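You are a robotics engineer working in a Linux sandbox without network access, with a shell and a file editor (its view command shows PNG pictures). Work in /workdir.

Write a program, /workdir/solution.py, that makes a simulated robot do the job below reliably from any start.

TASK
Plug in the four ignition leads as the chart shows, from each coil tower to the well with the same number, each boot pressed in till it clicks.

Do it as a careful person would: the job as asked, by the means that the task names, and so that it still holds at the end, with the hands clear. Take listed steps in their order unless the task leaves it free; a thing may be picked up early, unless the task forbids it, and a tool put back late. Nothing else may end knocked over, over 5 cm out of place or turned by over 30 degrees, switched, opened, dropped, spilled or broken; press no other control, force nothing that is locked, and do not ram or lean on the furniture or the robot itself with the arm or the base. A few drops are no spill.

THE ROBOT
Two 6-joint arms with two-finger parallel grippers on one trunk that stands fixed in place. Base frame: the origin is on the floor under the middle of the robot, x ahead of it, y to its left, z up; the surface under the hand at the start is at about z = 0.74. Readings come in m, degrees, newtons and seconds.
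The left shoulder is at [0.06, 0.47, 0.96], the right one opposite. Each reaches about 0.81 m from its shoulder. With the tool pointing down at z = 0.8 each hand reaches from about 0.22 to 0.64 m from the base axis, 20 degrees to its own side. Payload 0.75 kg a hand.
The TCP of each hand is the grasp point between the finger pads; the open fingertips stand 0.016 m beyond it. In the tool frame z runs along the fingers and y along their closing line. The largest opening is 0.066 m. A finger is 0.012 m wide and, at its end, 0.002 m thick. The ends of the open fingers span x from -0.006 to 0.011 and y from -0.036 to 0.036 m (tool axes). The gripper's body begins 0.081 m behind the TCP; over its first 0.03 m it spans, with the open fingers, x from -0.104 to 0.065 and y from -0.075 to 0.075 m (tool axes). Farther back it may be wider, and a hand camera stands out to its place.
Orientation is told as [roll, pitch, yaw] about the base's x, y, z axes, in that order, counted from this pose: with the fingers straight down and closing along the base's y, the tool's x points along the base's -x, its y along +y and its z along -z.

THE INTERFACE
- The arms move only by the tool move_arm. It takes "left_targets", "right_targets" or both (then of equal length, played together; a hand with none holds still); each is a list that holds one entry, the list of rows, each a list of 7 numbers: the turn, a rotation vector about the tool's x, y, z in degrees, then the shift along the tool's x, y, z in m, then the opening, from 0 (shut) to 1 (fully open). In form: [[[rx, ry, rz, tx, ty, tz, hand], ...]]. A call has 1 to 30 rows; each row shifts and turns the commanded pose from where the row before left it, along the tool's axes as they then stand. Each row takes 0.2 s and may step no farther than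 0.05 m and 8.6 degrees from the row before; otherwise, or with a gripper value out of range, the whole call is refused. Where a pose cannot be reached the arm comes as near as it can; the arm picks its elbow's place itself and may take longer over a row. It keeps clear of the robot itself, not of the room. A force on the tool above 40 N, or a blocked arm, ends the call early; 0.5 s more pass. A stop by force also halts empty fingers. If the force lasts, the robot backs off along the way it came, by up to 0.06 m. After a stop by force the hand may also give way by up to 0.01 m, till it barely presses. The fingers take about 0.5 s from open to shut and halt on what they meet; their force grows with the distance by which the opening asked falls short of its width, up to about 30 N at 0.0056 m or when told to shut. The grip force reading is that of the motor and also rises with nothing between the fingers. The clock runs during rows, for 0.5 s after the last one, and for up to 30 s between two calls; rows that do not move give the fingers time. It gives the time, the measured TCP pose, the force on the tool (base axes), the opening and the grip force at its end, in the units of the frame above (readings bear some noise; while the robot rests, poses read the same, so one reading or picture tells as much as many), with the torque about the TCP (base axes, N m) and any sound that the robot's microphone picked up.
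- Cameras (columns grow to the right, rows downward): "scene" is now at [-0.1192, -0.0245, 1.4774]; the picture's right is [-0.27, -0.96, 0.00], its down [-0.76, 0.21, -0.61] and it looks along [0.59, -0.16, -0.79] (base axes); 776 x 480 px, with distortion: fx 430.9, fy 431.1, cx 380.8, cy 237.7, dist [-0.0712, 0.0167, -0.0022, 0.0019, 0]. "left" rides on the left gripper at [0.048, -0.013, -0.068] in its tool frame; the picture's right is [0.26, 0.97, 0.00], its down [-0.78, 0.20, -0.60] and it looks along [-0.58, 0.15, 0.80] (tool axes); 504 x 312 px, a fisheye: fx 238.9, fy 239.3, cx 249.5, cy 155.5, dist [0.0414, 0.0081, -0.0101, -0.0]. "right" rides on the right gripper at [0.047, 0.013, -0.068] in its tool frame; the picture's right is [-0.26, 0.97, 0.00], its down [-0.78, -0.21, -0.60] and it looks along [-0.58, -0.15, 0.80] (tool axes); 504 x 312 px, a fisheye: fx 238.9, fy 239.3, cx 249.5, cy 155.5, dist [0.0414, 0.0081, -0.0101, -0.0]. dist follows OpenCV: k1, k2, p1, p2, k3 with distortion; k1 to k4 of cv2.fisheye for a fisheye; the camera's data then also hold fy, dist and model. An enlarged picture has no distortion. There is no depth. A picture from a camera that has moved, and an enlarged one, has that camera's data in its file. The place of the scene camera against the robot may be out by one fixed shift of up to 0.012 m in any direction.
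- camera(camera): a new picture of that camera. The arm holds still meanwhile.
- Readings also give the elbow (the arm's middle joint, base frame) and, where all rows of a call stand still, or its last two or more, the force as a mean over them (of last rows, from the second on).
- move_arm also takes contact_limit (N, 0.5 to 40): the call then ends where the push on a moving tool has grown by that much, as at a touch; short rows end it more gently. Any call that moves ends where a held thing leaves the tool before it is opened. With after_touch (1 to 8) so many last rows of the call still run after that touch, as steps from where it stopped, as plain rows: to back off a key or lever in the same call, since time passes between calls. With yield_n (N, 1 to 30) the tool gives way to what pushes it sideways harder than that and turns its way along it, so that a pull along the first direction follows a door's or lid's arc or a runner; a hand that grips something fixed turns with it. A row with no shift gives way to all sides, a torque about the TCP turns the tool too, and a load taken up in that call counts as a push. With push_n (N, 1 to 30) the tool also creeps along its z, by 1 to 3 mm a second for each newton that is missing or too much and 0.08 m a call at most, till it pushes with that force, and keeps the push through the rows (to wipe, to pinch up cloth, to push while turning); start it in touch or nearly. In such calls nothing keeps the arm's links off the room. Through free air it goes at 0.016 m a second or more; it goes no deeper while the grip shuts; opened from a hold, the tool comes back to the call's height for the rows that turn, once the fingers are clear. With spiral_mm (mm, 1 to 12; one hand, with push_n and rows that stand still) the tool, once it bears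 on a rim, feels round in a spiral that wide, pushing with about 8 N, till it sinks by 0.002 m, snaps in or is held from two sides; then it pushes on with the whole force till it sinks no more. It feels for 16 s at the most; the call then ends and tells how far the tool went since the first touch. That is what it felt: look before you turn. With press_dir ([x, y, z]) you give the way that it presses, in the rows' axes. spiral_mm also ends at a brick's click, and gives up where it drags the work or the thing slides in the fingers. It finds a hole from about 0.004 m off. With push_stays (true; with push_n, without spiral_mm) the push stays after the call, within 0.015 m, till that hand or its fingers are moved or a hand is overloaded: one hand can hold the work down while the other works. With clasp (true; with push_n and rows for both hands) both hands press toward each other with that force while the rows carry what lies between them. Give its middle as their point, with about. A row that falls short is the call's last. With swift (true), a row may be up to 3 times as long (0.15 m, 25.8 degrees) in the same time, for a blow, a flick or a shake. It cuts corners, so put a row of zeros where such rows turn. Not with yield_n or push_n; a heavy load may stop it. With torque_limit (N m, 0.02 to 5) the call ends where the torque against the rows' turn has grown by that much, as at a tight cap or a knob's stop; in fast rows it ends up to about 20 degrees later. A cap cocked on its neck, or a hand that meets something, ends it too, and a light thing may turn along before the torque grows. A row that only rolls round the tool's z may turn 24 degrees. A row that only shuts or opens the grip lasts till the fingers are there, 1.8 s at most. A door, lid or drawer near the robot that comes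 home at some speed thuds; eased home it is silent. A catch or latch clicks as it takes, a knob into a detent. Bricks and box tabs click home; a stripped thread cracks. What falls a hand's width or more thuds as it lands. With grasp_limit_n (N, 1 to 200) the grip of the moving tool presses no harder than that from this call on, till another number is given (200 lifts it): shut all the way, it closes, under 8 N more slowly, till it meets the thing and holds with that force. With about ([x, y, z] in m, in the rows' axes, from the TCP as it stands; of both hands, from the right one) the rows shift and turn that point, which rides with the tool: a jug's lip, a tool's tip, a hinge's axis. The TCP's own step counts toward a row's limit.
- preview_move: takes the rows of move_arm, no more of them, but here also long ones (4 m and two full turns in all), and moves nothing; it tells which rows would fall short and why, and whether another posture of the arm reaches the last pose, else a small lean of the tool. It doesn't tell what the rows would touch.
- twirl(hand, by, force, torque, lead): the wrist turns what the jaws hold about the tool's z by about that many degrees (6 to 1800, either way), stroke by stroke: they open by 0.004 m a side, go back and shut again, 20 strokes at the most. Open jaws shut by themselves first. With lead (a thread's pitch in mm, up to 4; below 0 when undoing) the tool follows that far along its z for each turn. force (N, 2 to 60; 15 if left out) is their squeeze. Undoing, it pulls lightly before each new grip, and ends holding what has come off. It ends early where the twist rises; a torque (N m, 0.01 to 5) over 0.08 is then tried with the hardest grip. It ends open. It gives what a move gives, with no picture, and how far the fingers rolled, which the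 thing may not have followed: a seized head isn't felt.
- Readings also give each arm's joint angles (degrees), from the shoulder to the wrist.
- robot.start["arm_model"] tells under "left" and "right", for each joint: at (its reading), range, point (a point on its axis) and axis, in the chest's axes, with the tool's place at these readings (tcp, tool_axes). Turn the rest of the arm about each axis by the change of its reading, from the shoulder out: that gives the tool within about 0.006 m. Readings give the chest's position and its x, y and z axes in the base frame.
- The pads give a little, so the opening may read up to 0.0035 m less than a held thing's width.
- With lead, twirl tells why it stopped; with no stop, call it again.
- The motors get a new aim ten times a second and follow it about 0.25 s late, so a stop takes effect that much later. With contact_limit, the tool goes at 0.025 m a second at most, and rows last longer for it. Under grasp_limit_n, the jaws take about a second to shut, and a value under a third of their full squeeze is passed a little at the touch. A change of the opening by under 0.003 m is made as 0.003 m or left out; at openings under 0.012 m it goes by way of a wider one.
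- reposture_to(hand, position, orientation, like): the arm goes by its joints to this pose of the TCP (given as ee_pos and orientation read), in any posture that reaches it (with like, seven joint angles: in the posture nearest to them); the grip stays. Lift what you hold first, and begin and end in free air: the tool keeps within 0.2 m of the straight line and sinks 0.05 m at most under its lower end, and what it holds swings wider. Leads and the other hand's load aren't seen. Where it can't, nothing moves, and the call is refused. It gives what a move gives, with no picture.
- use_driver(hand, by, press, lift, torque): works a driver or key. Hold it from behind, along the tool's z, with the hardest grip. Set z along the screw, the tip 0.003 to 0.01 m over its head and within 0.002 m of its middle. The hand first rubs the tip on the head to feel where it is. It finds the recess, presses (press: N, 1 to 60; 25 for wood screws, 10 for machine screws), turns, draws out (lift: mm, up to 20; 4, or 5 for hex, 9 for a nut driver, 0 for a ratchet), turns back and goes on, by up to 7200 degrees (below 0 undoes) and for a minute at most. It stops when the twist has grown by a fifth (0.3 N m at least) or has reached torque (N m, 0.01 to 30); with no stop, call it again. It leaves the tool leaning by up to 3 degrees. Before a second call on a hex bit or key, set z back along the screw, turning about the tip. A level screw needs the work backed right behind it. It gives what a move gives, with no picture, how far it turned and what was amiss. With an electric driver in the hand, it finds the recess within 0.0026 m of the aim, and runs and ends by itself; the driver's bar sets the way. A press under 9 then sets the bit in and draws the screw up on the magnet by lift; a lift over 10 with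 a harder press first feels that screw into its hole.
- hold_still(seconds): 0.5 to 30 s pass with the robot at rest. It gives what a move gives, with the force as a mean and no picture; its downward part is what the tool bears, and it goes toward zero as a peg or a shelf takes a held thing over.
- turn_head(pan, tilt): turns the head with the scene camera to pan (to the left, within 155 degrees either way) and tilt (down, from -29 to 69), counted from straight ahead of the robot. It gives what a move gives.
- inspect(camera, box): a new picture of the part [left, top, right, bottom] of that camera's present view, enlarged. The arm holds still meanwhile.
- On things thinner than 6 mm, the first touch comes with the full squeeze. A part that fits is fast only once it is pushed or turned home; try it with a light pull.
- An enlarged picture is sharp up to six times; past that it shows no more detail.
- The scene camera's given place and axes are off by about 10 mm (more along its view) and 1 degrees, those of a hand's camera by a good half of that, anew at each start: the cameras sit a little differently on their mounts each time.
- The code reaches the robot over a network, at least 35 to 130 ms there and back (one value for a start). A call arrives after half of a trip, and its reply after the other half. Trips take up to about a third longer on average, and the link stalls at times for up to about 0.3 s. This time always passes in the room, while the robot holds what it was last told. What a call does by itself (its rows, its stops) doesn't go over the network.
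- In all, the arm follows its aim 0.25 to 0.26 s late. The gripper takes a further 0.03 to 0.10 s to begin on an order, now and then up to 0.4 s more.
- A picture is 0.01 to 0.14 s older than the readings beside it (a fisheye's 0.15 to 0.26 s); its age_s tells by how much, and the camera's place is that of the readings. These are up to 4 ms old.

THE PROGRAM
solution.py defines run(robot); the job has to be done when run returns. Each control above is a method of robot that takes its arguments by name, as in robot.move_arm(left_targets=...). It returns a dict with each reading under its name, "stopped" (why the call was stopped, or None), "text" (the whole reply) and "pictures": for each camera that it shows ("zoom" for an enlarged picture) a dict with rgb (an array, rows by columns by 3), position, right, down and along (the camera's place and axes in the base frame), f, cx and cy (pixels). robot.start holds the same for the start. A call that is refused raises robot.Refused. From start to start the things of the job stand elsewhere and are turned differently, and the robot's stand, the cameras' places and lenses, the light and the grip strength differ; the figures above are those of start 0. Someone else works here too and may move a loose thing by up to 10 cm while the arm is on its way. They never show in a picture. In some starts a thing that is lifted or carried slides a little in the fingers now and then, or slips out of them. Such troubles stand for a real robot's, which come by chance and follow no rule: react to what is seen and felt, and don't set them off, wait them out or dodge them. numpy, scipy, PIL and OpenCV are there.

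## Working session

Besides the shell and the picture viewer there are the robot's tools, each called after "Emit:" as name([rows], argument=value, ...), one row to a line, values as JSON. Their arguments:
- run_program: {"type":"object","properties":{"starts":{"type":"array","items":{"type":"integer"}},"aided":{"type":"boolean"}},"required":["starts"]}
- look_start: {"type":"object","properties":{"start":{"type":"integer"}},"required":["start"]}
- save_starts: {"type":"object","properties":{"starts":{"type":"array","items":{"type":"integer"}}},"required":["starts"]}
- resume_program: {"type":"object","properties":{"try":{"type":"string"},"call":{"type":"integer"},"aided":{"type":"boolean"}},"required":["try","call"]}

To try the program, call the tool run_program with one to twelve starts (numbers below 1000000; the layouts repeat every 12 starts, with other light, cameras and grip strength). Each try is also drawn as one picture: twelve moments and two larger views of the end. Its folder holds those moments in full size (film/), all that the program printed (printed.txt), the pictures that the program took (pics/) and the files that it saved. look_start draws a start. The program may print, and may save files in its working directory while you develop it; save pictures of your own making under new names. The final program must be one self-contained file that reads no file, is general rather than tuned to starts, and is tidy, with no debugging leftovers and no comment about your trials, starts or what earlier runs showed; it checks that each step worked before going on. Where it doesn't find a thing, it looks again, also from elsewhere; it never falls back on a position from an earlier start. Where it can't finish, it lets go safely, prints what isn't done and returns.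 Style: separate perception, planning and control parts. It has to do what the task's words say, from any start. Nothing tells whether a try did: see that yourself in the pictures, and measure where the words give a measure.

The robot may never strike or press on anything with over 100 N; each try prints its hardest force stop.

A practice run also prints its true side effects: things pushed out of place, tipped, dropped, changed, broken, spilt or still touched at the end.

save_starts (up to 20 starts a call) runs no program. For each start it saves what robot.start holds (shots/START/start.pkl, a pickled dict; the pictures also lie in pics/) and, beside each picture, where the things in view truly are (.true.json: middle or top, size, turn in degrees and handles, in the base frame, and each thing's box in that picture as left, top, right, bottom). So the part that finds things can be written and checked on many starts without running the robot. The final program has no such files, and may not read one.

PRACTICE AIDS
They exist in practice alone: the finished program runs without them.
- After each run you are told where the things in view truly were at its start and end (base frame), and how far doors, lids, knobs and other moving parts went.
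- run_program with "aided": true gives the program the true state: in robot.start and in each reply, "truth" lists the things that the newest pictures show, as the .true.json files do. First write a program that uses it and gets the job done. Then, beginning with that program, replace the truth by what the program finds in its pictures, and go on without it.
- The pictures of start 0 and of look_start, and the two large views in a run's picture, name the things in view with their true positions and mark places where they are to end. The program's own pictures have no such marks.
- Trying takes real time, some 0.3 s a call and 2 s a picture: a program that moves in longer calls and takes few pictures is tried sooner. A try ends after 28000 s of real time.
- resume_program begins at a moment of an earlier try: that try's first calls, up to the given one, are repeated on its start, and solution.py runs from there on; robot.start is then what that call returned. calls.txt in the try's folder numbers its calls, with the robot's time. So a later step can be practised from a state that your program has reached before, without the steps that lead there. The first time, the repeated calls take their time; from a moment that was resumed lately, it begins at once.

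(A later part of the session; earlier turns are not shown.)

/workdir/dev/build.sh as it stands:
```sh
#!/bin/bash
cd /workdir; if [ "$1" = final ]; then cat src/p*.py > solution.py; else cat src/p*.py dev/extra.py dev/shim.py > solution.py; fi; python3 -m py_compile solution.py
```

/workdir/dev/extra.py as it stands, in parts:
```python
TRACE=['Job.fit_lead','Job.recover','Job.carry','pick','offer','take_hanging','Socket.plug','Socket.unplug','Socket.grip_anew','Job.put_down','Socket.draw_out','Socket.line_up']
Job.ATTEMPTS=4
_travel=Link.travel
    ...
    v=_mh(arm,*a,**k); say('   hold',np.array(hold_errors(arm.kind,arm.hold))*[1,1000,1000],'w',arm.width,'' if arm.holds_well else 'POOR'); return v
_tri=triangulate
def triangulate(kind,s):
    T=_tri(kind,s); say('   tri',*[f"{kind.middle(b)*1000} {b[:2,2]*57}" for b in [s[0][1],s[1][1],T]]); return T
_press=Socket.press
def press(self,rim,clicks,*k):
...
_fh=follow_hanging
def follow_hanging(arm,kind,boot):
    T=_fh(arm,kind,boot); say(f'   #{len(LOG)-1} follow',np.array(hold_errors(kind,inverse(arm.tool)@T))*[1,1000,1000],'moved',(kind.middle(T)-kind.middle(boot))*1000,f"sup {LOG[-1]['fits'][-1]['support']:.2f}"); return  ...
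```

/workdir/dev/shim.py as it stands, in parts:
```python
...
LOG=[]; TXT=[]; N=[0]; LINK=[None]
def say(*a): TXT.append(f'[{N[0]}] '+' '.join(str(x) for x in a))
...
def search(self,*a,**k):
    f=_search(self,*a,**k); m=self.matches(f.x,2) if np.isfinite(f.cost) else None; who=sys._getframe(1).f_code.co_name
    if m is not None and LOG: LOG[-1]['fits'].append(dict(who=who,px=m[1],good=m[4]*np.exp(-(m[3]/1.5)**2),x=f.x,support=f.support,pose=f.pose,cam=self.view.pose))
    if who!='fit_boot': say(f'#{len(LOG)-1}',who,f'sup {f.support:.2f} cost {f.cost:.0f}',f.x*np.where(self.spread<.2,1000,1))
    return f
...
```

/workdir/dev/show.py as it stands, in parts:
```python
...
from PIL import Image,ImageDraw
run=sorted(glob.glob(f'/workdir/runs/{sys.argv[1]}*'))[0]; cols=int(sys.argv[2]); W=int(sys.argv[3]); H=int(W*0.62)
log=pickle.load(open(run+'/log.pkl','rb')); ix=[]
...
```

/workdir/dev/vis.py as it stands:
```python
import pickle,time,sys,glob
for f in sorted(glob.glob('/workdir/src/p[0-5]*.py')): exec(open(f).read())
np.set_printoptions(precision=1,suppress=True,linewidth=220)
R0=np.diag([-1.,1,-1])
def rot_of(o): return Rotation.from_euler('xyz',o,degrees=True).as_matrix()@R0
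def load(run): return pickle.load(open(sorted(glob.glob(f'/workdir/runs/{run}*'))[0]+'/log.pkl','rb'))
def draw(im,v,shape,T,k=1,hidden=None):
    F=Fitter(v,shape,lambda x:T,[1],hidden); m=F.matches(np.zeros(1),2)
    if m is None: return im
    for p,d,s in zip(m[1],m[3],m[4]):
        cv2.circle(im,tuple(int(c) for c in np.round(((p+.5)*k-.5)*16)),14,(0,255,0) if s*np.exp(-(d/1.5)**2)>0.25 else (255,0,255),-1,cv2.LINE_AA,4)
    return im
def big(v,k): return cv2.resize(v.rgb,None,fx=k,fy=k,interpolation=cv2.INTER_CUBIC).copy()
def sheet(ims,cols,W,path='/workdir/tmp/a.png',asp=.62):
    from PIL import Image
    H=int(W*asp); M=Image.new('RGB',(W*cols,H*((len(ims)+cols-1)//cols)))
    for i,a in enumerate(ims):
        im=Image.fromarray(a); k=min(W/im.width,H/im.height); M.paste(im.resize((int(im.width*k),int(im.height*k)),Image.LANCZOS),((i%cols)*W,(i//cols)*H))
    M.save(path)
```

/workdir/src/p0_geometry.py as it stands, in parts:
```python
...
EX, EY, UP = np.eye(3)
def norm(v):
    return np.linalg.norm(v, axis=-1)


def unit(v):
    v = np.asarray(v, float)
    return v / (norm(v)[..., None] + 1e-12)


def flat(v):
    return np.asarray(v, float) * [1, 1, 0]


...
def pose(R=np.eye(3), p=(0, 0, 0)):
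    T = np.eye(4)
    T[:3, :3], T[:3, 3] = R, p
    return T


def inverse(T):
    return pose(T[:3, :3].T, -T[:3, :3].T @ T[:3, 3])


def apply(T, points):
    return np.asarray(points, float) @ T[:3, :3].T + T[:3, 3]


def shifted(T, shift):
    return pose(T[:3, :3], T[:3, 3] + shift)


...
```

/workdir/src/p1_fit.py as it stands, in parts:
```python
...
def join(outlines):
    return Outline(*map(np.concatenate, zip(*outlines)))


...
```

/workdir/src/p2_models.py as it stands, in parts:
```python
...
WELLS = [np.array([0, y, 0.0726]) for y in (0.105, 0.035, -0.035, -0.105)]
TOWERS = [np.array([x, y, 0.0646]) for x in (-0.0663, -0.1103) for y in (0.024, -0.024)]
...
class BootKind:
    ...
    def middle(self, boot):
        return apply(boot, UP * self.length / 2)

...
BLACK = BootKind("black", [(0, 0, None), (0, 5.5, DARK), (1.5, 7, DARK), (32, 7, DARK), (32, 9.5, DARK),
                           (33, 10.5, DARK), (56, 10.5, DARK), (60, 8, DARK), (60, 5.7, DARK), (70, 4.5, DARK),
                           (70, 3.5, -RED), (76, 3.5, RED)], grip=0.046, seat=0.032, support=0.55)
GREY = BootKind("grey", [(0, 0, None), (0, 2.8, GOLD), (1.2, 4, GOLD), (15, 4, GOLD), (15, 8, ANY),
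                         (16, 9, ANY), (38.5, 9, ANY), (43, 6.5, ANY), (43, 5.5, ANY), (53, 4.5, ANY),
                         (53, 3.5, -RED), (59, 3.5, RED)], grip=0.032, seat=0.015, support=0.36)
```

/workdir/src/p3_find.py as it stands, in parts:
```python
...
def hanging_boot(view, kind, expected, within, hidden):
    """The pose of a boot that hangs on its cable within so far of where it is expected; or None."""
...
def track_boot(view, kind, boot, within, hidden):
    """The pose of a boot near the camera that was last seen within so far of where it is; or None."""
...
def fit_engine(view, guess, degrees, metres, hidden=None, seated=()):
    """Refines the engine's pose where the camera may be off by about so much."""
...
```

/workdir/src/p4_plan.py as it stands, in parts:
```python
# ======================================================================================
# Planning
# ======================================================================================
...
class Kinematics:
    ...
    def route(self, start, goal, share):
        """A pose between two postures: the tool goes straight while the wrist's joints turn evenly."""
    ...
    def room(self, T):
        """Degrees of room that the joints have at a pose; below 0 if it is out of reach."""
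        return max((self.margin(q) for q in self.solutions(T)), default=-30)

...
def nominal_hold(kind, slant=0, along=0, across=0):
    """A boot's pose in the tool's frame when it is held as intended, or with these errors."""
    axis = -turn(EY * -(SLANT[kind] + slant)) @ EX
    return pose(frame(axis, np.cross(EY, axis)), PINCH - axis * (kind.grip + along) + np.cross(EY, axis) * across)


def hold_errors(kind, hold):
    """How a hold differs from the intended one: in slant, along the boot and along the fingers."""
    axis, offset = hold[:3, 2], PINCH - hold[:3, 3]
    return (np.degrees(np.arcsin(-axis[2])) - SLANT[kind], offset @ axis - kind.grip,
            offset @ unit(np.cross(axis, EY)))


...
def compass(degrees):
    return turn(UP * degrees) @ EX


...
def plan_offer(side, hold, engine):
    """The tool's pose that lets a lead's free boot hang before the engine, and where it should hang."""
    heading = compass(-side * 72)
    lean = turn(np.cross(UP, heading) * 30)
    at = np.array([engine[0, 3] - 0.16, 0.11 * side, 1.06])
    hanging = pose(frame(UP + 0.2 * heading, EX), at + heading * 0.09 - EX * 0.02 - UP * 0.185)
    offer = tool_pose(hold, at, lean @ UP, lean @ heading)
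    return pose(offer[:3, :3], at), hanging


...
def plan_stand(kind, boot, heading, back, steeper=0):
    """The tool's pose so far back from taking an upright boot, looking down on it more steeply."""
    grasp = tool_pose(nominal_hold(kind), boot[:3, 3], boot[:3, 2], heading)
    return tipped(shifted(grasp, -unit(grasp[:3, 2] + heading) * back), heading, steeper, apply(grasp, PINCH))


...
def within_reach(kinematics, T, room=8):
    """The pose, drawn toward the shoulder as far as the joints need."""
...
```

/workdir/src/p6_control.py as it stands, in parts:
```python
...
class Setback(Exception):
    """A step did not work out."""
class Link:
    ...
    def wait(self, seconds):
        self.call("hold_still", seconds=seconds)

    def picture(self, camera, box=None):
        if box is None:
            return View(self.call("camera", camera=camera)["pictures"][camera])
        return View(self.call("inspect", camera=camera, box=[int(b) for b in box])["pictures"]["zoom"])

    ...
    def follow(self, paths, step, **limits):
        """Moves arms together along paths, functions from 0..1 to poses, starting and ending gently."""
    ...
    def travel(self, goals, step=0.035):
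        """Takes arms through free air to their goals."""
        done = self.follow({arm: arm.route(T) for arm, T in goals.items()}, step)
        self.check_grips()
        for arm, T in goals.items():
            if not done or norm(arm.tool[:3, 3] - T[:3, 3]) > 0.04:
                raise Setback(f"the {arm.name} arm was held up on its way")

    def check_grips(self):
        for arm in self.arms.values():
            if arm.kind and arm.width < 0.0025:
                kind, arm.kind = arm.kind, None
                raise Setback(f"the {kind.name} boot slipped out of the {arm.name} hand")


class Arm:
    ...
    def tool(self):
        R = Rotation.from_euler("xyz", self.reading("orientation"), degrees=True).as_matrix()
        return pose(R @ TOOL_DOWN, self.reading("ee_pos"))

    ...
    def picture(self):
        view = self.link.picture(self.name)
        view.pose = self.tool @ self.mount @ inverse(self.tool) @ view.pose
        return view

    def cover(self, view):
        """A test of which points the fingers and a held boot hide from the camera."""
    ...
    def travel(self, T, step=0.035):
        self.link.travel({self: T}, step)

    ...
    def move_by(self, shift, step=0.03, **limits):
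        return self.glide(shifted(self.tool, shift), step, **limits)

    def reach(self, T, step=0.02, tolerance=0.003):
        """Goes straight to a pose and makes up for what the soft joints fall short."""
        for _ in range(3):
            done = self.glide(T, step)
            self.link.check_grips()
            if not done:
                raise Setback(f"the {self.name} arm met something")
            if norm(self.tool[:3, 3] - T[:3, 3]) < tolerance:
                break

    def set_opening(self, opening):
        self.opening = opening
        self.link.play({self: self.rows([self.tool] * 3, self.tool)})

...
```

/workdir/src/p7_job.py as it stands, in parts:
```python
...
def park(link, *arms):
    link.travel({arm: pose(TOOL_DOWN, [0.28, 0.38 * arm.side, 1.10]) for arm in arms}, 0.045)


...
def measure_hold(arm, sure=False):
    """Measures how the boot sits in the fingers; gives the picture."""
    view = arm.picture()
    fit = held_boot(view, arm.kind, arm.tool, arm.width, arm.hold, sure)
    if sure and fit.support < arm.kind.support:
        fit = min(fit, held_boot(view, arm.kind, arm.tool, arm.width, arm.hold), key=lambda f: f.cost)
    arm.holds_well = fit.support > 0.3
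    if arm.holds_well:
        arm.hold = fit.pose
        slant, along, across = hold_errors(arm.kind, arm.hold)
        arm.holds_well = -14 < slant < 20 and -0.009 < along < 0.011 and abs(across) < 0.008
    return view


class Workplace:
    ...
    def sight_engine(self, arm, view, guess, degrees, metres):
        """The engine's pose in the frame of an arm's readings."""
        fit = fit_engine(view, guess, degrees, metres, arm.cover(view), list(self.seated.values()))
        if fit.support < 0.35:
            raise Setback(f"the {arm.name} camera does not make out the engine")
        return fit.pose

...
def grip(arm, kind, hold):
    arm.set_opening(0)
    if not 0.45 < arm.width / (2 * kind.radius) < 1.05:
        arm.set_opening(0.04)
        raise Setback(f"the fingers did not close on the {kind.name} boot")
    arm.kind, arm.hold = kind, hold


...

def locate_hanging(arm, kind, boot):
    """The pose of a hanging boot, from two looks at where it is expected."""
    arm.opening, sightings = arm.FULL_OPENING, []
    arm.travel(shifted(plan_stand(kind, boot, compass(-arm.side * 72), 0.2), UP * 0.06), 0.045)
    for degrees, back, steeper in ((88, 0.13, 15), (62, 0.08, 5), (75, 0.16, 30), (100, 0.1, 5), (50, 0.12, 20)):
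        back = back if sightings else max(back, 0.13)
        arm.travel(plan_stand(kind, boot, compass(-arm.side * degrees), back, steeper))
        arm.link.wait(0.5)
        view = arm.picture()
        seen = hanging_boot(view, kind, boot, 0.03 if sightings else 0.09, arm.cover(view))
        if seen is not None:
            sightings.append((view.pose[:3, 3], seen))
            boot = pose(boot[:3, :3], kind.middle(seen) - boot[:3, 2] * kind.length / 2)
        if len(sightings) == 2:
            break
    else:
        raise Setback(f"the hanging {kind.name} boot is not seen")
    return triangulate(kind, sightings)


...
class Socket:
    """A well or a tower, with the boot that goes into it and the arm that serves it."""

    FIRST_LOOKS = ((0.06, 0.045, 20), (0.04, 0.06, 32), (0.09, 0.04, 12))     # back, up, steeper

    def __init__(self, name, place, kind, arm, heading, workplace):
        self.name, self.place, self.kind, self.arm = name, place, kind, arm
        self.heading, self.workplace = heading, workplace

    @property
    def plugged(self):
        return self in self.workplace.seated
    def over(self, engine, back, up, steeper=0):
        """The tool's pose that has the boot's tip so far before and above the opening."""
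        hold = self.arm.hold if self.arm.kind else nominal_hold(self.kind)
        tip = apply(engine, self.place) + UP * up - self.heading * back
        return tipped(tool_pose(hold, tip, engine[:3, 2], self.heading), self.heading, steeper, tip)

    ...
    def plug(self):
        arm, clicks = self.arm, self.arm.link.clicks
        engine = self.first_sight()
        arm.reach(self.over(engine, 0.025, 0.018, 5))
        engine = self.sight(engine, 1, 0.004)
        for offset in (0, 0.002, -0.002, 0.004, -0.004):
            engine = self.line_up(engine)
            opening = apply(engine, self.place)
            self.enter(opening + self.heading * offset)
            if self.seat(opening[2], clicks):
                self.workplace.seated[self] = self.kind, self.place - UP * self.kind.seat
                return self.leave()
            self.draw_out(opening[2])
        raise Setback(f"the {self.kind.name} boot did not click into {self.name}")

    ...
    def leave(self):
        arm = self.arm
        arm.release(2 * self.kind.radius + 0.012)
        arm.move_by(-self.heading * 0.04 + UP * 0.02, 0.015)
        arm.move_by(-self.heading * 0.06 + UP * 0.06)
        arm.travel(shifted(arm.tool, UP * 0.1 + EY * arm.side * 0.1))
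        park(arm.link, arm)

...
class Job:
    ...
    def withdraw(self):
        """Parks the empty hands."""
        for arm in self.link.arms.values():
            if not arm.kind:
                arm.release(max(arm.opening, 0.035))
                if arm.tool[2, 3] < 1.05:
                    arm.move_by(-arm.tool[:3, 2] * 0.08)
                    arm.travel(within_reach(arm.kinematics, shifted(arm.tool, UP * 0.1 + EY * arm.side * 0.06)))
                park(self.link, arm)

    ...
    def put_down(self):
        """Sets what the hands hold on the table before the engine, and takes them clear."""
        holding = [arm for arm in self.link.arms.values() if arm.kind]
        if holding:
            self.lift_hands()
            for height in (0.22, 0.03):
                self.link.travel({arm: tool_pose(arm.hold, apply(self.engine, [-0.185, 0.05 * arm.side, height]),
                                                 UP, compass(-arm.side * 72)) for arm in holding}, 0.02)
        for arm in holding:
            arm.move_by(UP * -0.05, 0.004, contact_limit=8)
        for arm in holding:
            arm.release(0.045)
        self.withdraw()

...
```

```bash
cd /workdir; python3 - <<'E'
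p='src/p4_plan.py'; s=open(p).read()
s=s.replace("at + heading * 0.09 - EX * 0.02 - UP * 0.185","at + heading * 0.09 - EX * 0.04 - UP * 0.195")
open(p,'w').write(s)

p='src/p6_control.py'; s=open(p).read()
a=s.index("        done = self.follow({arm: arm.route(T)"); b=s.index("    def check_grips")
s=s[:a]+'''        for _ in range(3):
            done = self.follow({arm: arm.route(T) for arm, T in goals.items()}, step)
            self.check_grips()
            short = [arm for arm, T in goals.items() if norm(arm.tool[:3, 3] - T[:3, 3]) > 0.04]
            if not done:
                break
            if not short:
                return
        raise Setback("an arm was held up on its way")

'''+s[b:]
open(p,'w').write(s)

p='src/p7_job.py'; s=open(p).read()
s=s.replace("arm.holds_well = -14 < slant < 20 and","arm.holds_well = (-14 if arm.kind is BLACK else -24) < slant < 20 and")
s=s.replace('''        fit = fit_engine(view, guess, degrees, metres, arm.cover(view), list(self.seated.values()))
        if fit.support < 0.35:''','''        hidden, seated = arm.cover(view), list(self.seated.values())
        fit = fit_engine(view, guess, degrees, metres, hidden, seated)
        if fit.support < 0.5 and metres < 0.01:
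            fit = min(fit, fit_engine(view, guess, 2.5, 0.01, hidden, seated), key=lambda f: f.cost)
        if fit.support < 0.35:''')
a=s.index("def locate_hanging("); b=s.index("# ======================================================================================\n# Control: plugging")
s=s[:a]+'''def locate_hanging(arm, kind, expected):
    """The pose of a hanging boot, looked for from one side after another."""
    arm.opening = arm.FULL_OPENING
    arm.travel(shifted(plan_stand(kind, expected, compass(-arm.side * 72), 0.2, 15), UP * 0.04), 0.045)
    for degrees, back, steeper in ((75, 0.14, 20), (95, 0.15, 15), (55, 0.16, 32), (75, 0.2, 10)):
        arm.travel(plan_stand(kind, expected, compass(-arm.side * degrees), back, steeper))
        arm.link.wait(1.5)
        view = arm.picture()
        boot = hanging_boot(view, kind, expected, 0.09, arm.cover(view))
        if boot is not None:
            return boot
    raise Setback(f"the hanging {kind.name} boot is not seen")


def follow_hanging(arm, kind, boot, within):
    """The pose of a hanging boot close before the fingers."""
    view = arm.picture()
    seen = track_boot(view, kind, boot, within, arm.cover(view))
    if seen is None:
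        seen = hanging_boot(view, kind, boot, 0.04, arm.cover(view))
    if seen is None:
        raise Setback(f"the hanging {kind.name} boot is lost from view")
    return seen


def take_hanging(arm, kind, expected):
    """Takes a hanging boot; comes in flatter where the hand pushes it away by its cable."""
    heading = compass(-arm.side * 72)
    boot = locate_hanging(arm, kind, expected)
    arm.opening = 0.055
    arm.travel(plan_stand(kind, boot, heading, 0.07))
    boot = follow_hanging(arm, kind, boot, 0.02)
    for steeper, pause in ((-2, 0.5), (-7, 3), (-12, 3)):
        arm.reach(plan_stand(kind, boot, heading, 0.025, steeper), 0.015)
        arm.link.wait(pause)
        boot = follow_hanging(arm, kind, boot, 0.01)
        arm.reach(plan_stand(kind, boot, heading, 0, steeper), 0.008, 0.002)
        slant, along, across = hold_errors(kind, inverse(arm.tool) @ follow_hanging(arm, kind, boot, 0.008))
        if abs(across) < 0.005 and abs(along) < 0.006:
            grip(arm, kind, nominal_hold(kind, slant, along, across))
            measure_hold(arm)
            return
    raise Setback(f"the hanging {kind.name} boot does not come between the fingers")


'''+s[b:]
s=s.replace("FIRST_LOOKS = ((0.06, 0.045, 20), (0.04, 0.06, 32), (0.09, 0.04, 12)) ","FIRST_LOOKS = ((0.06, 0.04, 10), (0.05, 0.05, 25), (0.1, 0.04, 0)) ")
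s=s.replace("arm.reach(self.over(engine, 0.025, 0.018, 5))","arm.reach(self.over(engine, 0.025, 0.02))")
s=s.replace('''        arm.travel(shifted(arm.tool, UP * 0.1 + EY * arm.side * 0.1))
        park(arm.link, arm)''','''        park(arm.link, arm)''')
s=s.replace('''                    arm.move_by(-arm.tool[:3, 2] * 0.08)
                    arm.travel(within_reach(arm.kinematics, shifted(arm.tool, UP * 0.1 + EY * arm.side * 0.06)))
''','''                    arm.move_by(UP * 0.03 - arm.tool[:3, 2] * 0.1)
''')
s=s.replace("[-0.185, 0.05 * arm.side, height]","[-0.17, 0.05 * arm.side, height]")
open(p,'w').write(s)
p='dev/extra.py'; s=open(p).read()
a=s.index("_tri=triangulate"); b=s.index("_press=Socket.press")
s=s[:a]+s[b:]
s=s.replace("def follow_hanging(arm,kind,boot):\n    T=_fh(arm,kind,boot)","def follow_hanging(arm,kind,boot,w):\n    T=_fh(arm,kind,boot,w)").replace("""f"sup {LOG[-1]['fits'][-1]['support']:.2f}\"""","""f"sup {max(f['support'] for f in LOG[-1]['fits']):.2f}\"""")
s=s.replace("say(f'   #{len(LOG)-1} follow',","say(f'   #{len(LOG)-1} follow',kind.middle(T)*1000,")
s=s.replace("Job.ATTEMPTS=4","Job.ATTEMPTS=3\ndef _stop(self): raise Setback('gave up')\nJob.put_down=_stop")
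open(p,'w').write(s)
E
bash dev/build.sh
```

```text
(no output)
```

Emit:
run_program(starts=[9,2,0,1], aided=true)

```text
start 9: the program ran to its end; ended at 1184 s after 891 calls; force stops 0; side effects: none; picture: runs/024_start9/film.png
truly, at the start (base frame, m): ignition lead middle [0.511, 0.388, 0.745]; long plug boot middle [0.549, 0.268, 0.75], turned 6.0 degrees; short coil boot middle [0.505, 0.27, 0.749], turned 16.0 degrees; ignition lead middle [0.406, 0.285, 0.745]; long plug boot middle [0.387, 0.161, 0.75], turned -21.0 degrees; short coil boot middle [0.348, 0.183, 0.749], turned -11.0 degrees; ignition lead middle [0.351, -0.298, 0.745]; long plug boot middle [0.406, -0.185, 0.75], turned -17.0 degrees; short coil boot middle [0.362, -0.181, 0.749], turned -8.0 degrees; ignition lead middle [0.528, -0.385, 0.745]; long plug boot middle [0.509, -0.26, 0.75], turned 17.0 degrees; short coil boot middle [0.47, -0.283, 0.749], turned 27.0 degrees
truly, at the end (base frame, m): ignition lead middle [0.484, -0.034, 0.931]; long plug boot middle [0.513, -0.105, 0.817], turned 129.0 degrees; short coil boot middle [0.447, 0.024, 0.818], turned 96.0 degrees; ignition lead middle [0.458, -0.034, 0.927]; long plug boot middle [0.513, -0.035, 0.817], turned 130.0 degrees; short coil boot middle [0.403, -0.024, 0.818], turned 90.0 degrees; ignition lead middle [0.486, -0.015, 0.929]; long plug boot middle [0.513, 0.035, 0.818], turned 33.0 degrees; short coil boot middle [0.447, -0.024, 0.818], turned 61.0 degrees; ignition lead middle [0.459, 0.065, 0.932]; long plug boot middle [0.513, 0.105, 0.817], turned 36.0 degrees; short coil boot middle [0.404, 0.024, 0.818], turned 9.0 degrees
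well 2: the hanging black boot does not come between the fingers
plugged 8

start 2: the program ran to its end; ended at 1078 s after 808 calls; force stops 0; side effects: none; picture: runs/024_start2/film.png
truly, at the start (base frame, m): ignition lead middle [0.586, 0.287, 0.745]; long plug boot middle [0.628, 0.168, 0.75], turned 8.0 degrees; short coil boot middle [0.583, 0.169, 0.749], turned 17.0 degrees; ignition lead middle [0.449, 0.186, 0.745]; long plug boot middle [0.435, 0.061, 0.75], turned -18.0 degrees; short coil boot middle [0.395, 0.082, 0.749], turned -9.0 degrees; ignition lead middle [0.415, -0.38, 0.745]; long plug boot middle [0.446, -0.258, 0.75], turned -6.0 degrees; short coil boot middle [0.402, -0.263, 0.749], turned 4.0 degrees; ignition lead middle [0.603, -0.488, 0.745]; long plug boot middle [0.606, -0.362, 0.75], turned 7.0 degrees; short coil boot middle [0.564, -0.377, 0.749], turned 17.0 degrees
truly, at the end (base frame, m): ignition lead middle [0.531, -0.137, 0.932]; long plug boot middle [0.563, -0.205, 0.817], turned 132.0 degrees; short coil boot middle [0.497, -0.076, 0.818], turned 96.0 degrees; ignition lead middle [0.507, -0.139, 0.927]; long plug boot middle [0.563, -0.135, 0.817], turned 141.0 degrees; short coil boot middle [0.453, -0.124, 0.818], turned 95.0 degrees; ignition lead middle [0.53, -0.111, 0.927]; long plug boot middle [0.563, -0.065, 0.817], turned 42.0 degrees; short coil boot middle [0.497, -0.124, 0.818], turned 62.0 degrees; ignition lead middle [0.508, -0.036, 0.932]; long plug boot middle [0.563, 0.005, 0.817], turned 33.0 degrees; short coil boot middle [0.453, -0.076, 0.818], turned 3.0 degrees
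plugged 8

start 0: the program ran to its end; ended at 1093 s after 817 calls; force stops 0; side effects: none; picture: runs/024_start0/film.png
truly, at the start (base frame, m): ignition lead middle [0.588, 0.286, 0.745]; long plug boot middle [0.568, 0.162, 0.75], turned -21.0 degrees; short coil boot middle [0.529, 0.184, 0.749], turned -11.0 degrees; ignition lead middle [0.419, 0.201, 0.745]; long plug boot middle [0.478, 0.09, 0.75], turned 16.0 degrees; short coil boot middle [0.433, 0.084, 0.749], turned 26.0 degrees; ignition lead middle [0.338, -0.379, 0.745]; long plug boot middle [0.403, -0.272, 0.75], turned -22.0 degrees; short coil boot middle [0.359, -0.264, 0.749], turned -20.0 degrees; ignition lead middle [0.56, -0.444, 0.745]; long plug boot middle [0.568, -0.319, 0.75], turned 5.0 degrees; short coil boot middle [0.526, -0.332, 0.749], turned 14.0 degrees
truly, at the end (base frame, m): ignition lead middle [0.534, -0.134, 0.932]; long plug boot middle [0.563, -0.205, 0.817], turned 145.0 degrees; short coil boot middle [0.497, -0.076, 0.818], turned 115.0 degrees; ignition lead middle [0.51, -0.131, 0.929]; long plug boot middle [0.563, -0.135, 0.817], turned 147.0 degrees; short coil boot middle [0.453, -0.124, 0.818], turned 117.0 degrees; ignition lead middle [0.535, -0.113, 0.928]; long plug boot middle [0.563, -0.065, 0.817], turned 38.0 degrees; short coil boot middle [0.498, -0.124, 0.818], turned 68.0 degrees; ignition lead middle [0.509, -0.036, 0.932]; long plug boot middle [0.563, 0.005, 0.817], turned 30.0 degrees; short coil boot middle [0.453, -0.076, 0.818], turned 2.0 degrees
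plugged 8

start 1: the program ran to its end; ended at 814 s after 560 calls; force stops 0; side effects: none; picture: runs/024_start1/film.png
truly, at the start (base frame, m): ignition lead middle [0.579, 0.314, 0.745]; long plug boot middle [0.581, 0.188, 0.75], turned -11.0 degrees; short coil boot middle [0.539, 0.203, 0.749], turned -1.0 degrees; ignition lead middle [0.454, 0.27, 0.745]; long plug boot middle [0.439, 0.145, 0.75], turned -18.0 degrees; short coil boot middle [0.4, 0.166, 0.749], turned -9.0 degrees; ignition lead middle [0.386, -0.367, 0.745]; long plug boot middle [0.434, -0.251, 0.75], turned -13.0 degrees; short coil boot middle [0.389, -0.25, 0.749], turned -4.0 degrees; ignition lead middle [0.524, -0.449, 0.745]; long plug boot middle [0.563, -0.33, 0.75], turned -9.0 degrees; short coil boot middle [0.518, -0.332, 0.749], turned 0.0 degrees; ignition chart middle [0.748, -0.008, 0.873], turned -98.0 degrees
truly, at the end (base frame, m): ignition lead middle [0.481, -0.087, 0.932]; long plug boot middle [0.513, -0.155, 0.817], turned 146.0 degrees; short coil boot middle [0.447, -0.026, 0.818], turned 98.0 degrees; ignition lead middle [0.458, -0.089, 0.927]; long plug boot middle [0.513, -0.085, 0.817], turned 144.0 degrees; short coil boot middle [0.403, -0.074, 0.818], turned 87.0 degrees; ignition lead middle [0.481, -0.062, 0.927]; long plug boot middle [0.513, -0.015, 0.817], turned 31.0 degrees; short coil boot middle [0.447, -0.074, 0.818], turned 62.0 degrees; ignition lead middle [0.459, 0.015, 0.932]; long plug boot middle [0.513, 0.055, 0.817], turned 36.0 degrees; short coil boot middle [0.403, -0.026, 0.818], turned 16.0 degrees
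plugged 8
```

```bash
cd /workdir; cp -r src src_024; cat > dev/sum.py <<'E'
# usage: sum.py run  -- one compact block per start
import sys,glob,re
for d in sorted(glob.glob(f'/workdir/runs/{sys.argv[1]}*')):
    L=open(d+'/trace.txt').read().split('\n'); print('==',d.split('/')[-1],L[-2][:40])
    out=[]; cur=None
    for l in L:
        m=re.match(r'\[(\d+)\] (.*)',l)
        if not m: continue
        n,t=int(m[1]),m[2]
        if t.startswith('> plug'): cur=dict(name=t.split(' t ')[0][7:].replace('well ','W').replace('tower ','T'),n=n,sup=[],hold='',lu=0,press=[]); out.append(cur)
        elif 'SETBACK' in t or 'stopped' in t or 'thud' in t or 'out of reach' in t or 'Traceback' in t: out.append(f'  [{n}] {t[:130]}')
        elif cur is not None and not cur.get('done'):
            if 'fit_engine' in t: cur['sup'].append(t.split('sup ')[1][2:4])
            elif t.strip().startswith('hold'): cur['hold']=' '.join(f'{float(x):.0f}' for x in re.search(r'\[(.*)\]',t)[1].split())
            elif t.startswith('> line_up'): cur['lu']+=1
            elif t.strip().startswith('press'):
                r=re.findall(r'(-?\d+):(-?\d+)(?:/\d+)?(\*?)',t); cur['press'].append(f"{max(int(x[0]) for x in r)}mm/{max(int(x[1]) for x in r)}N{'*' if '*' in t else ''}"); cur['calls']=n-cur['n']; cur['done']='*' in t
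    for o in out: print(o if isinstance(o,str) else f"  {o['name']} [{o['n']}+{o.get('calls','')}] hold {o['hold']} sup {','.join(o['sup'])} lu{o['lu']} {' '.join(o['press'])}")
E
python3 dev/sum.py 024; grep -h "follow" runs/024_start9/trace.txt | head -14 | cut -c1-130
```

```text
== 024_start0 [817] END t 1093.2
  W2 [54+55] hold -5 -2 -3 sup 78,76,71 lu1 29mm/33N 34mm/23N*
  [114] move_arm ["left hand out of reach, approached as far as the arm can: row 10 (row 10: the arm can't take that pose from this postur
  [115] move_arm ["left hand out of reach, approached as far as the arm can: row 1 (row 1: the arm can't take that pose from this posture;
  T2 [116+84] hold -15 -4 1 sup 68,40,39,44,42,31,37,34,37 lu1 14mm/16N*
  W3 [245+149] hold 1 1 -3 sup 68,74,72,71,70 lu3 0mm/16N 0mm/17N 32mm/26N*
  T3 [399+47] hold -1 -2 1 sup 67,65,57 lu1 16mm/27N*
  W4 [489+155] hold -4 0 -2 sup 67,64,63,63,61 lu3 0mm/19N 0mm/18N 25mm/20N 31mm/16N*
  T4 [649+33] hold -5 3 2 sup 64,56,59 lu1 15mm/33N*
  W1 [733+37] hold -2 -2 -4 sup 68,59,57 lu1 31mm/20N*
  T1 [775+35] hold -2 -4 2 sup 66,60,62 lu1 15mm/28N*
== 024_start1 [560] END t 814.1
  W2 [47+40] hold -0 -1 -2 sup 65,75,67 lu1 33mm/19N*
  T2 [92+42] hold -3 -0 1 sup 74,62,58 lu1 15mm/27N*
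  W3 [175+79] hold 3 0 -3 sup 81,71,71,71,72,71 lu1 32mm/23N*
  [259] move_arm ["right hand out of reach, approached as far as the arm can: row 11 (row 11: the arm can't take that pose from this postu
  T3 [260+43] hold -5 -2 2 sup 66,63,59 lu1 17mm/29N*
  W4 [346+38] hold -2 -1 -2 sup 70,62,64 lu1 32mm/27N*
  T4 [389+33] hold -12 -2 1 sup 67,55,52 lu1 16mm/18N*
  W1 [465+38] hold -0 -1 -3 sup 59,56,51 lu1 32mm/19N*
  T1 [508+45] hold -3 2 2 sup 68,66,66 lu1 16mm/25N*
== 024_start2 [808] END t 1078.3
  W2 [50+41] hold -1 -0 -4 sup 77,81,78 lu1 34mm/28N*
  T2 [96+33] hold -3 -2 2 sup 74,62,59 lu1 16mm/27N*
  W3 [173+171] hold 1 -1 -3 sup 73,73,68,79,74 lu3 0mm/16N 0mm/18N 32mm/32N*
  T3 [349+47] hold -5 -3 3 sup 68,63,59 lu1 17mm/30N*
  W4 [442+160] hold -2 1 -3 sup 67,64,59,64,64 lu3 -1mm/16N 0mm/18N 32mm/24N*
  T4 [607+58] hold -5 1 3 sup 69,62,68 lu1 11mm/35N 17mm/31N*
  W1 [709+52] hold -1 1 -1 sup 62,63,59 lu1 35mm/28N*
  T1 [766+35] hold -6 -3 2 sup 66,65,65 lu1 16mm/27N*
== 024_start9 [891] END t 1183.5
  [56] SETBACK the hanging black boot does not come between the fingers
  W2 [91+126] hold -6 -1 -3 sup 19,75,29,36,26,66,69,69,74 lu1 29mm/26N 31mm/14N*
  [93] SETBACK the left camera does not make out the engine
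  T2 [222+38] hold -4 -4 3 sup 69,55,56 lu1 16mm/31N*
  W3 [302+164] hold 2 0 -2 sup 73,67,71,79,78 lu3 1mm/19N 0mm/17N 34mm/30N*
  T3 [471+46] hold -1 -1 3 sup 63,49,62,58 lu1 16mm/26N*
  W4 [560+149] hold -11 -2 -1 sup 68,74,66,70,72 lu3 0mm/20N -1mm/16N 18mm/8N 32mm/22N*
  T4 [714+47] hold -8 -0 2 sup 60,17,49,52,55 lu1 16mm/23N*
  W1 [805+39] hold -3 2 -1 sup 61,58,53 lu1 32mm/28N*
  T1 [849+35] hold -10 -3 1 sup 47,62,60 lu1 15mm/14N*
[35]    #9 follow [316.9 -33.9 912.9] [ 3.9  6.7 58.6] moved [-34.2  -2.   24.3] sup 0.61
[39]    #10 follow [318.6 -33.3 911.6] [-2.2  7.3 22.4] moved [ 1.6  0.6 -1.3] sup 0.55
[42]    #11 follow [324.5 -42.5 910.6] [1.6 3.5 8.4] moved [ 6.  -9.2 -1. ] sup 0.53
[46]    #12 follow [320.6 -33.7 915.4] [-8.  -0.  27.8] moved [ 2.  -0.5  3.9] sup 0.49
[49]    #13 follow [319.1 -29.  911.1] [-1.6  3.  -6.9] moved [-1.5  4.7 -4.3] sup 0.57
[53]    #14 follow [320.4 -34.3 916.5] [-11.7   3.1  25.6] moved [-0.1 -0.6  1.1] sup 0.48
[56]    #15 follow [318.3 -28.4 912.3] [-7.3  2.  -8.1] moved [-2.2  5.9 -4.2] sup 0.59
[71]    #19 follow [320.  -34.4 909.8] [ 1.9  5.2 57.9] moved [-34.2  -2.8  24.4] sup 0.63
[75]    #20 follow [321.9 -34.3 908. ] [-1.6 10.2 23.2] moved [ 1.9  0.1 -1.8] sup 0.55
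[77]    #21 follow [328.6 -40.9 909.8] [1.8 1.2 8.9] moved [ 6.7 -6.6  1.7] sup 0.54
[82]    #22 follow [321.  -28.6 910.2] [-5.5  4.6 19.5] moved [-0.9  5.7  2.2] sup 0.56
[85]    #23 follow [321.5 -28.2 908.1] [-5.4  0.5 -0.4] moved [ 0.4  0.4 -2.1] sup 0.57
[290]    #46 follow [330.1  33.9 906.9] [ 1.  18.8 58.7] moved [-12.8  -3.8   7.7] sup 0.77
[294]    #47 follow [330.1  32.5 905.8] [-1.6  9.3 21.1] moved [-0.  -1.4 -1.2] sup 0.76
```

```bash
cd /workdir; python3 - <<'E'
exec(open('/workdir/dev/vis.py').read())
log=load('024_start2'); e=[e for e in log if e['tag']=='measure_hold'][5]; 
for t in e['truth'][:4]: print(t)
E
grep -h "press" runs/024_start2/trace.txt runs/024_start0/trace.txt | cut -c1-230 | head -24; grep -h -A1 "out of reach" runs/024*/trace.txt | cut -c1-330
```

```text
{'name': 'ignition lead', 'centre': [0.586, 0.287, 0.745], 'corners': [[0.558, 0.354, 0.743], [0.579, 0.194, 0.749], [0.622, 0.201, 0.75], [0.595, 0.368, 0.743]], 'top_z': 0.75}
{'name': 'long plug boot', 'centre': [0.628, 0.168, 0.75], 'size': [0.021, 0.021, 0.07], 'yaw': 8.0, 'tilt': 90, 'foot_top_z': [0.74, 0.761]}
{'name': 'short coil boot', 'centre': [0.583, 0.169, 0.749], 'size': [0.018, 0.018, 0.053], 'yaw': 17.0, 'tilt': 90, 'foot_top_z': [0.74, 0.758]}
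{'name': 'ignition lead', 'centre': [0.449, 0.186, 0.745], 'corners': [[0.402, 0.106, 0.749], [0.444, 0.093, 0.75], [0.493, 0.255, 0.743], [0.46, 0.262, 0.743]], 'top_z': 0.75}
[91]    press well 2 4:3 12:4/3 13:9/1 16:12/3 17:14/9 18:19/10 19:19/9 20:22/15 21:22/12 22:23/11 23:26/12 25:28/13 30:27/13 34:27/19* 34:22/8* 34:12/11* 33:0/1* drift [-1.   2.6]
[129]    press tower 2 4:3 6:6/3 9:9/2 9:12/3 10:15/3 10:18/1 11:22/2 12:24/4 16:27/2* 16:15/1* 16:2/2* 16:3/0* drift [-0.6 -1. ]
[221]    press well 3 -0:8 -0:12/1 -0:16/1 -0:8/2 -0:4/0 -0:0/1 drift [-0.1 -0.2]
[289]    press well 3 -0:8 -0:13/1 -0:18/3 -0:8/1 -0:2/0 -1:1/2 drift [-0.8  0.8]
[344]    press well 3 1:9 11:7/2 12:9/3 18:12/5 18:17/2 18:19/5 19:22/3 21:25/3 21:29/2 23:30/7 28:31/9 32:32/10* 32:18/4* 32:5/2* 32:-0/1* drift [-1.4 -3.8]
[396]    press tower 3 4:2 6:7/2 9:10/2 9:13/1 10:19/2 11:19/6 12:24/5 17:30/7* 16:12/6* 16:6/5* 16:1/2* drift [-0.4  1.9]
[473]    press well 4 -1:7 -1:12/2 -1:16/2 -1:8/1 -1:0/0 -1:2/1 drift [-0.4 -0.5]
[548]    press well 4 -0:8 -0:13/1 -0:18/1 -0:8/1 -0:2/2 -1:0/2 drift [-1.   0.5]
[602]    press well 4 3:1 8:2/3 11:7/3 14:8/5 18:11/3 19:17/2 21:18/3 21:21/6 26:20/8 29:21/9 32:24/8* 32:13/1* 32:4/2* 32:2/0* drift [-0.8 -3.5]
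[650]    press tower 4 3:4 4:9/4 8:9/5 8:15/3 9:21/3 9:26/2 10:29/2 10:31/1 11:35/1 11:17/2 11:9/6 11:3/4 drift [-0.1  1. ]
[665]    press tower 4 10:2 10:8/7 11:15/6 11:19/2 11:22/1 12:25/3 17:31/7* 16:14/6* 16:4/5* 16:3/4* drift [-0.8  0.4]
[761]    press well 1 4:3 7:4/4 10:7/3 12:13/7 15:13/7 18:17/3 18:19/9 19:22/6 20:24/5 21:28/5 24:28/11 28:28/11 34:28/12* 35:20/4* 35:8/1* 35:-0/3* drift [-1.3  2.8]
[801]    press tower 1 4:5 5:10/1 7:12/2 8:16/1 8:21/0 9:22/1 10:25/4 16:27/2* 16:14/2* 16:3/1* 16:2/2* drift [-2.9 -0.6]
[92]    press well 2 4:2 9:4/2 10:7/8 11:12/5 11:16/4 12:19/2 14:19/9 14:24/4 15:26/11 17:27/8 19:30/12 21:31/9 23:33/7 28:17/5 29:7/5 29:4/1 drift [-0.5  2. ]
[109]    press well 2 28:0 28:6/1 28:8/2 28:13/1 28:16/7 28:18/5 30:22/6 32:23/10* 34:14/6* 34:6/3* 34:3/3* drift [0.3 0.1]
[200]    press tower 2 2:3 6:5/6 8:10/1 9:15/0 14:16/4* 14:7/2* 14:2/1* 14:-2/2* drift [-0.3 -0.5]
[277]    press well 3 -0:7 -0:12/1 -0:16/2 -0:8/2 -0:3/5 -0:-0/1 drift [-0.3 -0.1]
[332]    press well 3 0:9 0:12/2 0:17/1 0:9/1 0:2/1 -1:-0/1 drift [0.3 0.1]
[394]    press well 3 7:0 11:4/3 15:6/3 18:9/5 18:13/4 19:16/2 21:20/3 23:22/10 26:23/8 28:23/10 32:26/9* 32:13/3* 32:5/2* 32:1/3* drift [-0.3 -0.9]
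[446]    press tower 3 4:2 5:5/1 9:10/4 9:12/2 9:16/7 9:19/1 10:22/4 10:24/3 15:27/7* 16:17/4* 16:8/8* 16:-1/5* drift [-0.4  1.9]
[527]    press well 4 0:11 0:16/1 0:19/2 0:9/1 -0:2/1 -0:0/0 drift [0.2 0.3]
[579]    press well 4 -0:7 -0:13/2 -0:18/1 -0:8/1 -0:1/1 -0:-0/1 drift [0.4 0.5]
[628]    press well 4 5:3 8:3/3 12:5/4 16:7/4 18:10/2 19:14/4 20:18/4 24:20/4 25:7/3 25:5/2 25:-2/2 drift [-0.8 -2.4]
[644]    press well 4 24:-0 24:3/1 24:5/2 24:10/0 24:14/3 28:14/3 31:16/4* 31:9/2* 31:0/1* 31:0/1* drift [-1.  -1.1]
[114] move_arm ["left hand out of reach, approached as far as the arm can: row 10 (row 10: the arm can't take that pose from this posture; short by 0.008 m and 1.0 degrees)"]
[115] move_arm ["left hand out of reach, approached as far as the arm can: row 1 (row 1: the arm can't take that pose from this posture; short by 0.004 m and 2.0 degrees)"]
[116] > plug tower 2 t 181.0
--
[259] move_arm ["right hand out of reach, approached as far as the arm can: row 11 (row 11: the arm can't take that pose from this posture; short by 0.014 m and 3.0 degrees)"]
[260] > plug tower 3 t 379.1
```

```bash
cd /workdir; cat > dev/t12.py <<'E'
exec(open('/workdir/dev/vis.py').read())
import os
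for run in sys.argv[1:]:
  for d in sorted(glob.glob(f'/workdir/runs/{run}*')):
    log=pickle.load(open(d+'/log.pkl','rb')); print(d[-11:])
    bl=np.array([t['centre'] for t in log[-1]['truth'] if t['name'].startswith('long') and t['tilt']<8 and t['centre'][2]<.82]); E=pose(p=[bl[:,0].mean(),(bl[:,1].max()+bl[:,1].min())/2,.74])
    for i,e in enumerate(log):
        if e['tag']!='measure_hold': continue
        eng=[f for f in e['fits'] if f['who']=='fit_engine']; hb=[f for f in e['fits'] if f['who']=='held_boot']
        if not eng: continue
        eng=max(eng,key=lambda f:f['support']); hb=max(hb,key=lambda f:f['support']); kind={'black':BLACK,'grey':GREY}[e['holds'][e['cam']][0]]
        B=np.linalg.inv(eng['pose'])@hb['pose']; mid=kind.middle(B); tip=B[:3,3]
        sock=min(WELLS+TOWERS,key=lambda s:norm(s-tip))
        if norm(sock-tip)>.012: continue
        c=[t for t in e['truth'] if t['name'].startswith('long' if kind is BLACK else 'short')]
        t=min(c,key=lambda t:norm(apply(inverse(E),t['centre'])-mid)); tm=apply(inverse(E),t['centre'])
        R=rot_of(e['last'][e['cam']+'_orientation']); h=unit(flat(R[:,2])); F=np.array([h,np.cross(UP,h),UP])
        print(f" #{i} {e['cam'][0]} {kind.name[0]} true-est mid(h,l,z)",F@(tm-mid)*1000,'true mid',F@(tm-sock)*1000,'est tip',F@(tip-sock)*1000,'est ax',(F@unit(B[:3,2]))[:2]*57,'tilt',t['tilt'],'w',round(e['last'][e['cam']+'_gripper_width']*1000))
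E
python3 dev/t12.py 024_start0 024_start2 024_start1
```

```text
/024_start0
 #18 l b true-est mid(h,l,z) [-0.2 -0.2  1.1] true mid [-1.3 -0.5 41.4] est tip [-1.3  0.1  5.3] est ax [ 0.3 -0.5] tilt 1 w 19
 #24 r g true-est mid(h,l,z) [2.2 0.3 0.5] true mid [ 2.3 -0.6 29.4] est tip [-0.1 -0.9  2.4] est ax [0.5 0. ] tilt 1 w 16
 #25 r g true-est mid(h,l,z) [ 1.9 -0.2  0.6] true mid [ 9.9 -1.2 35.4] est tip [ 7.1 -2.1  8.3] est ax [2.  2.3] tilt 4 w 16
 #41 r b true-est mid(h,l,z) [ 1.9 -0.2  1.4] true mid [ 3.5 -0.9 40.4] est tip [ 1.6 -0.6  4. ] est ax [-0.  -0.2] tilt 0 w 20
 #51 l g true-est mid(h,l,z) [0.  0.5 2.3] true mid [ 0.1  0.3 31.4] est tip [-0.6  0.2  2.6] est ax [ 1.4 -0.9] tilt 3 w 16
 #66 r b true-est mid(h,l,z) [ 1.9 -0.7  1.4] true mid [ 2.2 -0.3 40.4] est tip [-0.1  0.5  4. ] est ax [ 0.6 -0. ] tilt 1 w 19
 #78 l g true-est mid(h,l,z) [1.  1.  0.9] true mid [ 0.3  1.3 32.4] est tip [-0.3  0.1  5. ] est ax [-0.8  0.3] tilt 3 w 16
 #95 l b true-est mid(h,l,z) [ 1.3 -0.4  0.6] true mid [ 3.2 -0.1 36.4] est tip [1.6 0.5 0.8] est ax [ 0.5 -0.2] tilt 1 w 19
 #99 r g true-est mid(h,l,z) [0.7 0.4 1.2] true mid [ 1.3 -0.2 30.4] est tip [ 0.4 -0.5  2.7] est ax [ 0.5 -0.1] tilt 2 w 16
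/024_start2
 #16 l b true-est mid(h,l,z) [0.9 0.1 0.7] true mid [ 2.4  2.1 38.4] est tip [2.  2.2 2.7] est ax [-0.8 -0.4] tilt 0 w 19
 #20 r g true-est mid(h,l,z) [ 0.5 -0.5  1.5] true mid [ 2.3 -0.6 31.4] est tip [1.9 0.3 3.4] est ax [-0.2 -0.9] tilt 2 w 16
 #35 r b true-est mid(h,l,z) [2.1 0.5 1.1] true mid [ 2.8  0.9 43.4] est tip [0.7 0.7 7.3] est ax [ 0.  -0.4] tilt 0 w 20
 #45 l g true-est mid(h,l,z) [-0.6  1.4  2. ] true mid [-1.3  2.8 31.4] est tip [-1.6  1.6  2.9] est ax [ 2.1 -0.5] tilt 4 w 16
 #60 r b true-est mid(h,l,z) [ 2.2 -0.2  0.1] true mid [ 4.1  0.3 39.4] est tip [1.8 0.8 4.3] est ax [ 0.2 -0.5] tilt 0 w 19
 #70 l g true-est mid(h,l,z) [0.5 0.9 1.1] true mid [-0.1  3.4 29.4] est tip [-1.2  2.6  1.8] est ax [ 1.2 -0.1] tilt 4 w 16
 #87 l b true-est mid(h,l,z) [0.6 0.  0.5] true mid [ 0.6 -1.3 38.4] est tip [ 0.1 -1.3  2.9] est ax [-0.2  0. ] tilt 1 w 20
 #91 r g true-est mid(h,l,z) [1.1 0.2 1.2] true mid [ 0.3 -0.1 31.4] est tip [-1.3 -0.4  3.7] est ax [0.9 0.2] tilt 2 w 16
/024_start1
 #16 l b true-est mid(h,l,z) [-0.5 -0.6  1.9] true mid [ 0.   0.  40.4] est tip [-0.1  0.1  3.5] est ax [1.  0.9] tilt 1 w 19
 #20 r g true-est mid(h,l,z) [ 0.9 -0.1  1.1] true mid [ 0.5 -1.2 32.4] est tip [-0.9 -0.8  4.8] est ax [ 0.9 -0.8] tilt 3 w 17
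 #35 r b true-est mid(h,l,z) [ 5.2 -0.3  1.5] true mid [ 2.2 -0.2 38.4] est tip [-8.1  0.9  2.3] est ax [ 8.4 -1.4] tilt 0 w 19
 #36 r b true-est mid(h,l,z) [ 1.4 -0.   1.3] true mid [ 5.   0.7 40.4] est tip [9.2 0.3 4.5] est ax [-9.   0.8] tilt 9 w 19
 #42 l g true-est mid(h,l,z) [-0.1  1.1  0.5] true mid [ 0.3  2.3 27.4] est tip [-0.2  1.3  0.4] est ax [ 1.3 -0.4] tilt 5 w 16
 #57 r b true-est mid(h,l,z) [1.2 0.1 1.7] true mid [ 1.9  0.7 39.4] est tip [0.8 0.9 2.7] est ax [-0.3 -0.6] tilt 1 w 19
 #61 l g true-est mid(h,l,z) [-0.4  0.5  1.5] true mid [ 0.1  0.3 32.4] est tip [0.5 0.2 4.4] est ax [-0.  -0.8] tilt 4 w 16
 #76 l b true-est mid(h,l,z) [ 1.6 -0.9  0.3] true mid [ 2.9 -0.9 39.4] est tip [ 1.8 -0.2  4.1] est ax [-0.8  0.3] tilt 1 w 19
 #80 r g true-est mid(h,l,z) [0.7 0.4 1.8] true mid [ 0.5  0.9 32.4] est tip [-0.6  0.5  4.1] est ax [ 0.6 -0. ] tilt 2 w 17
```

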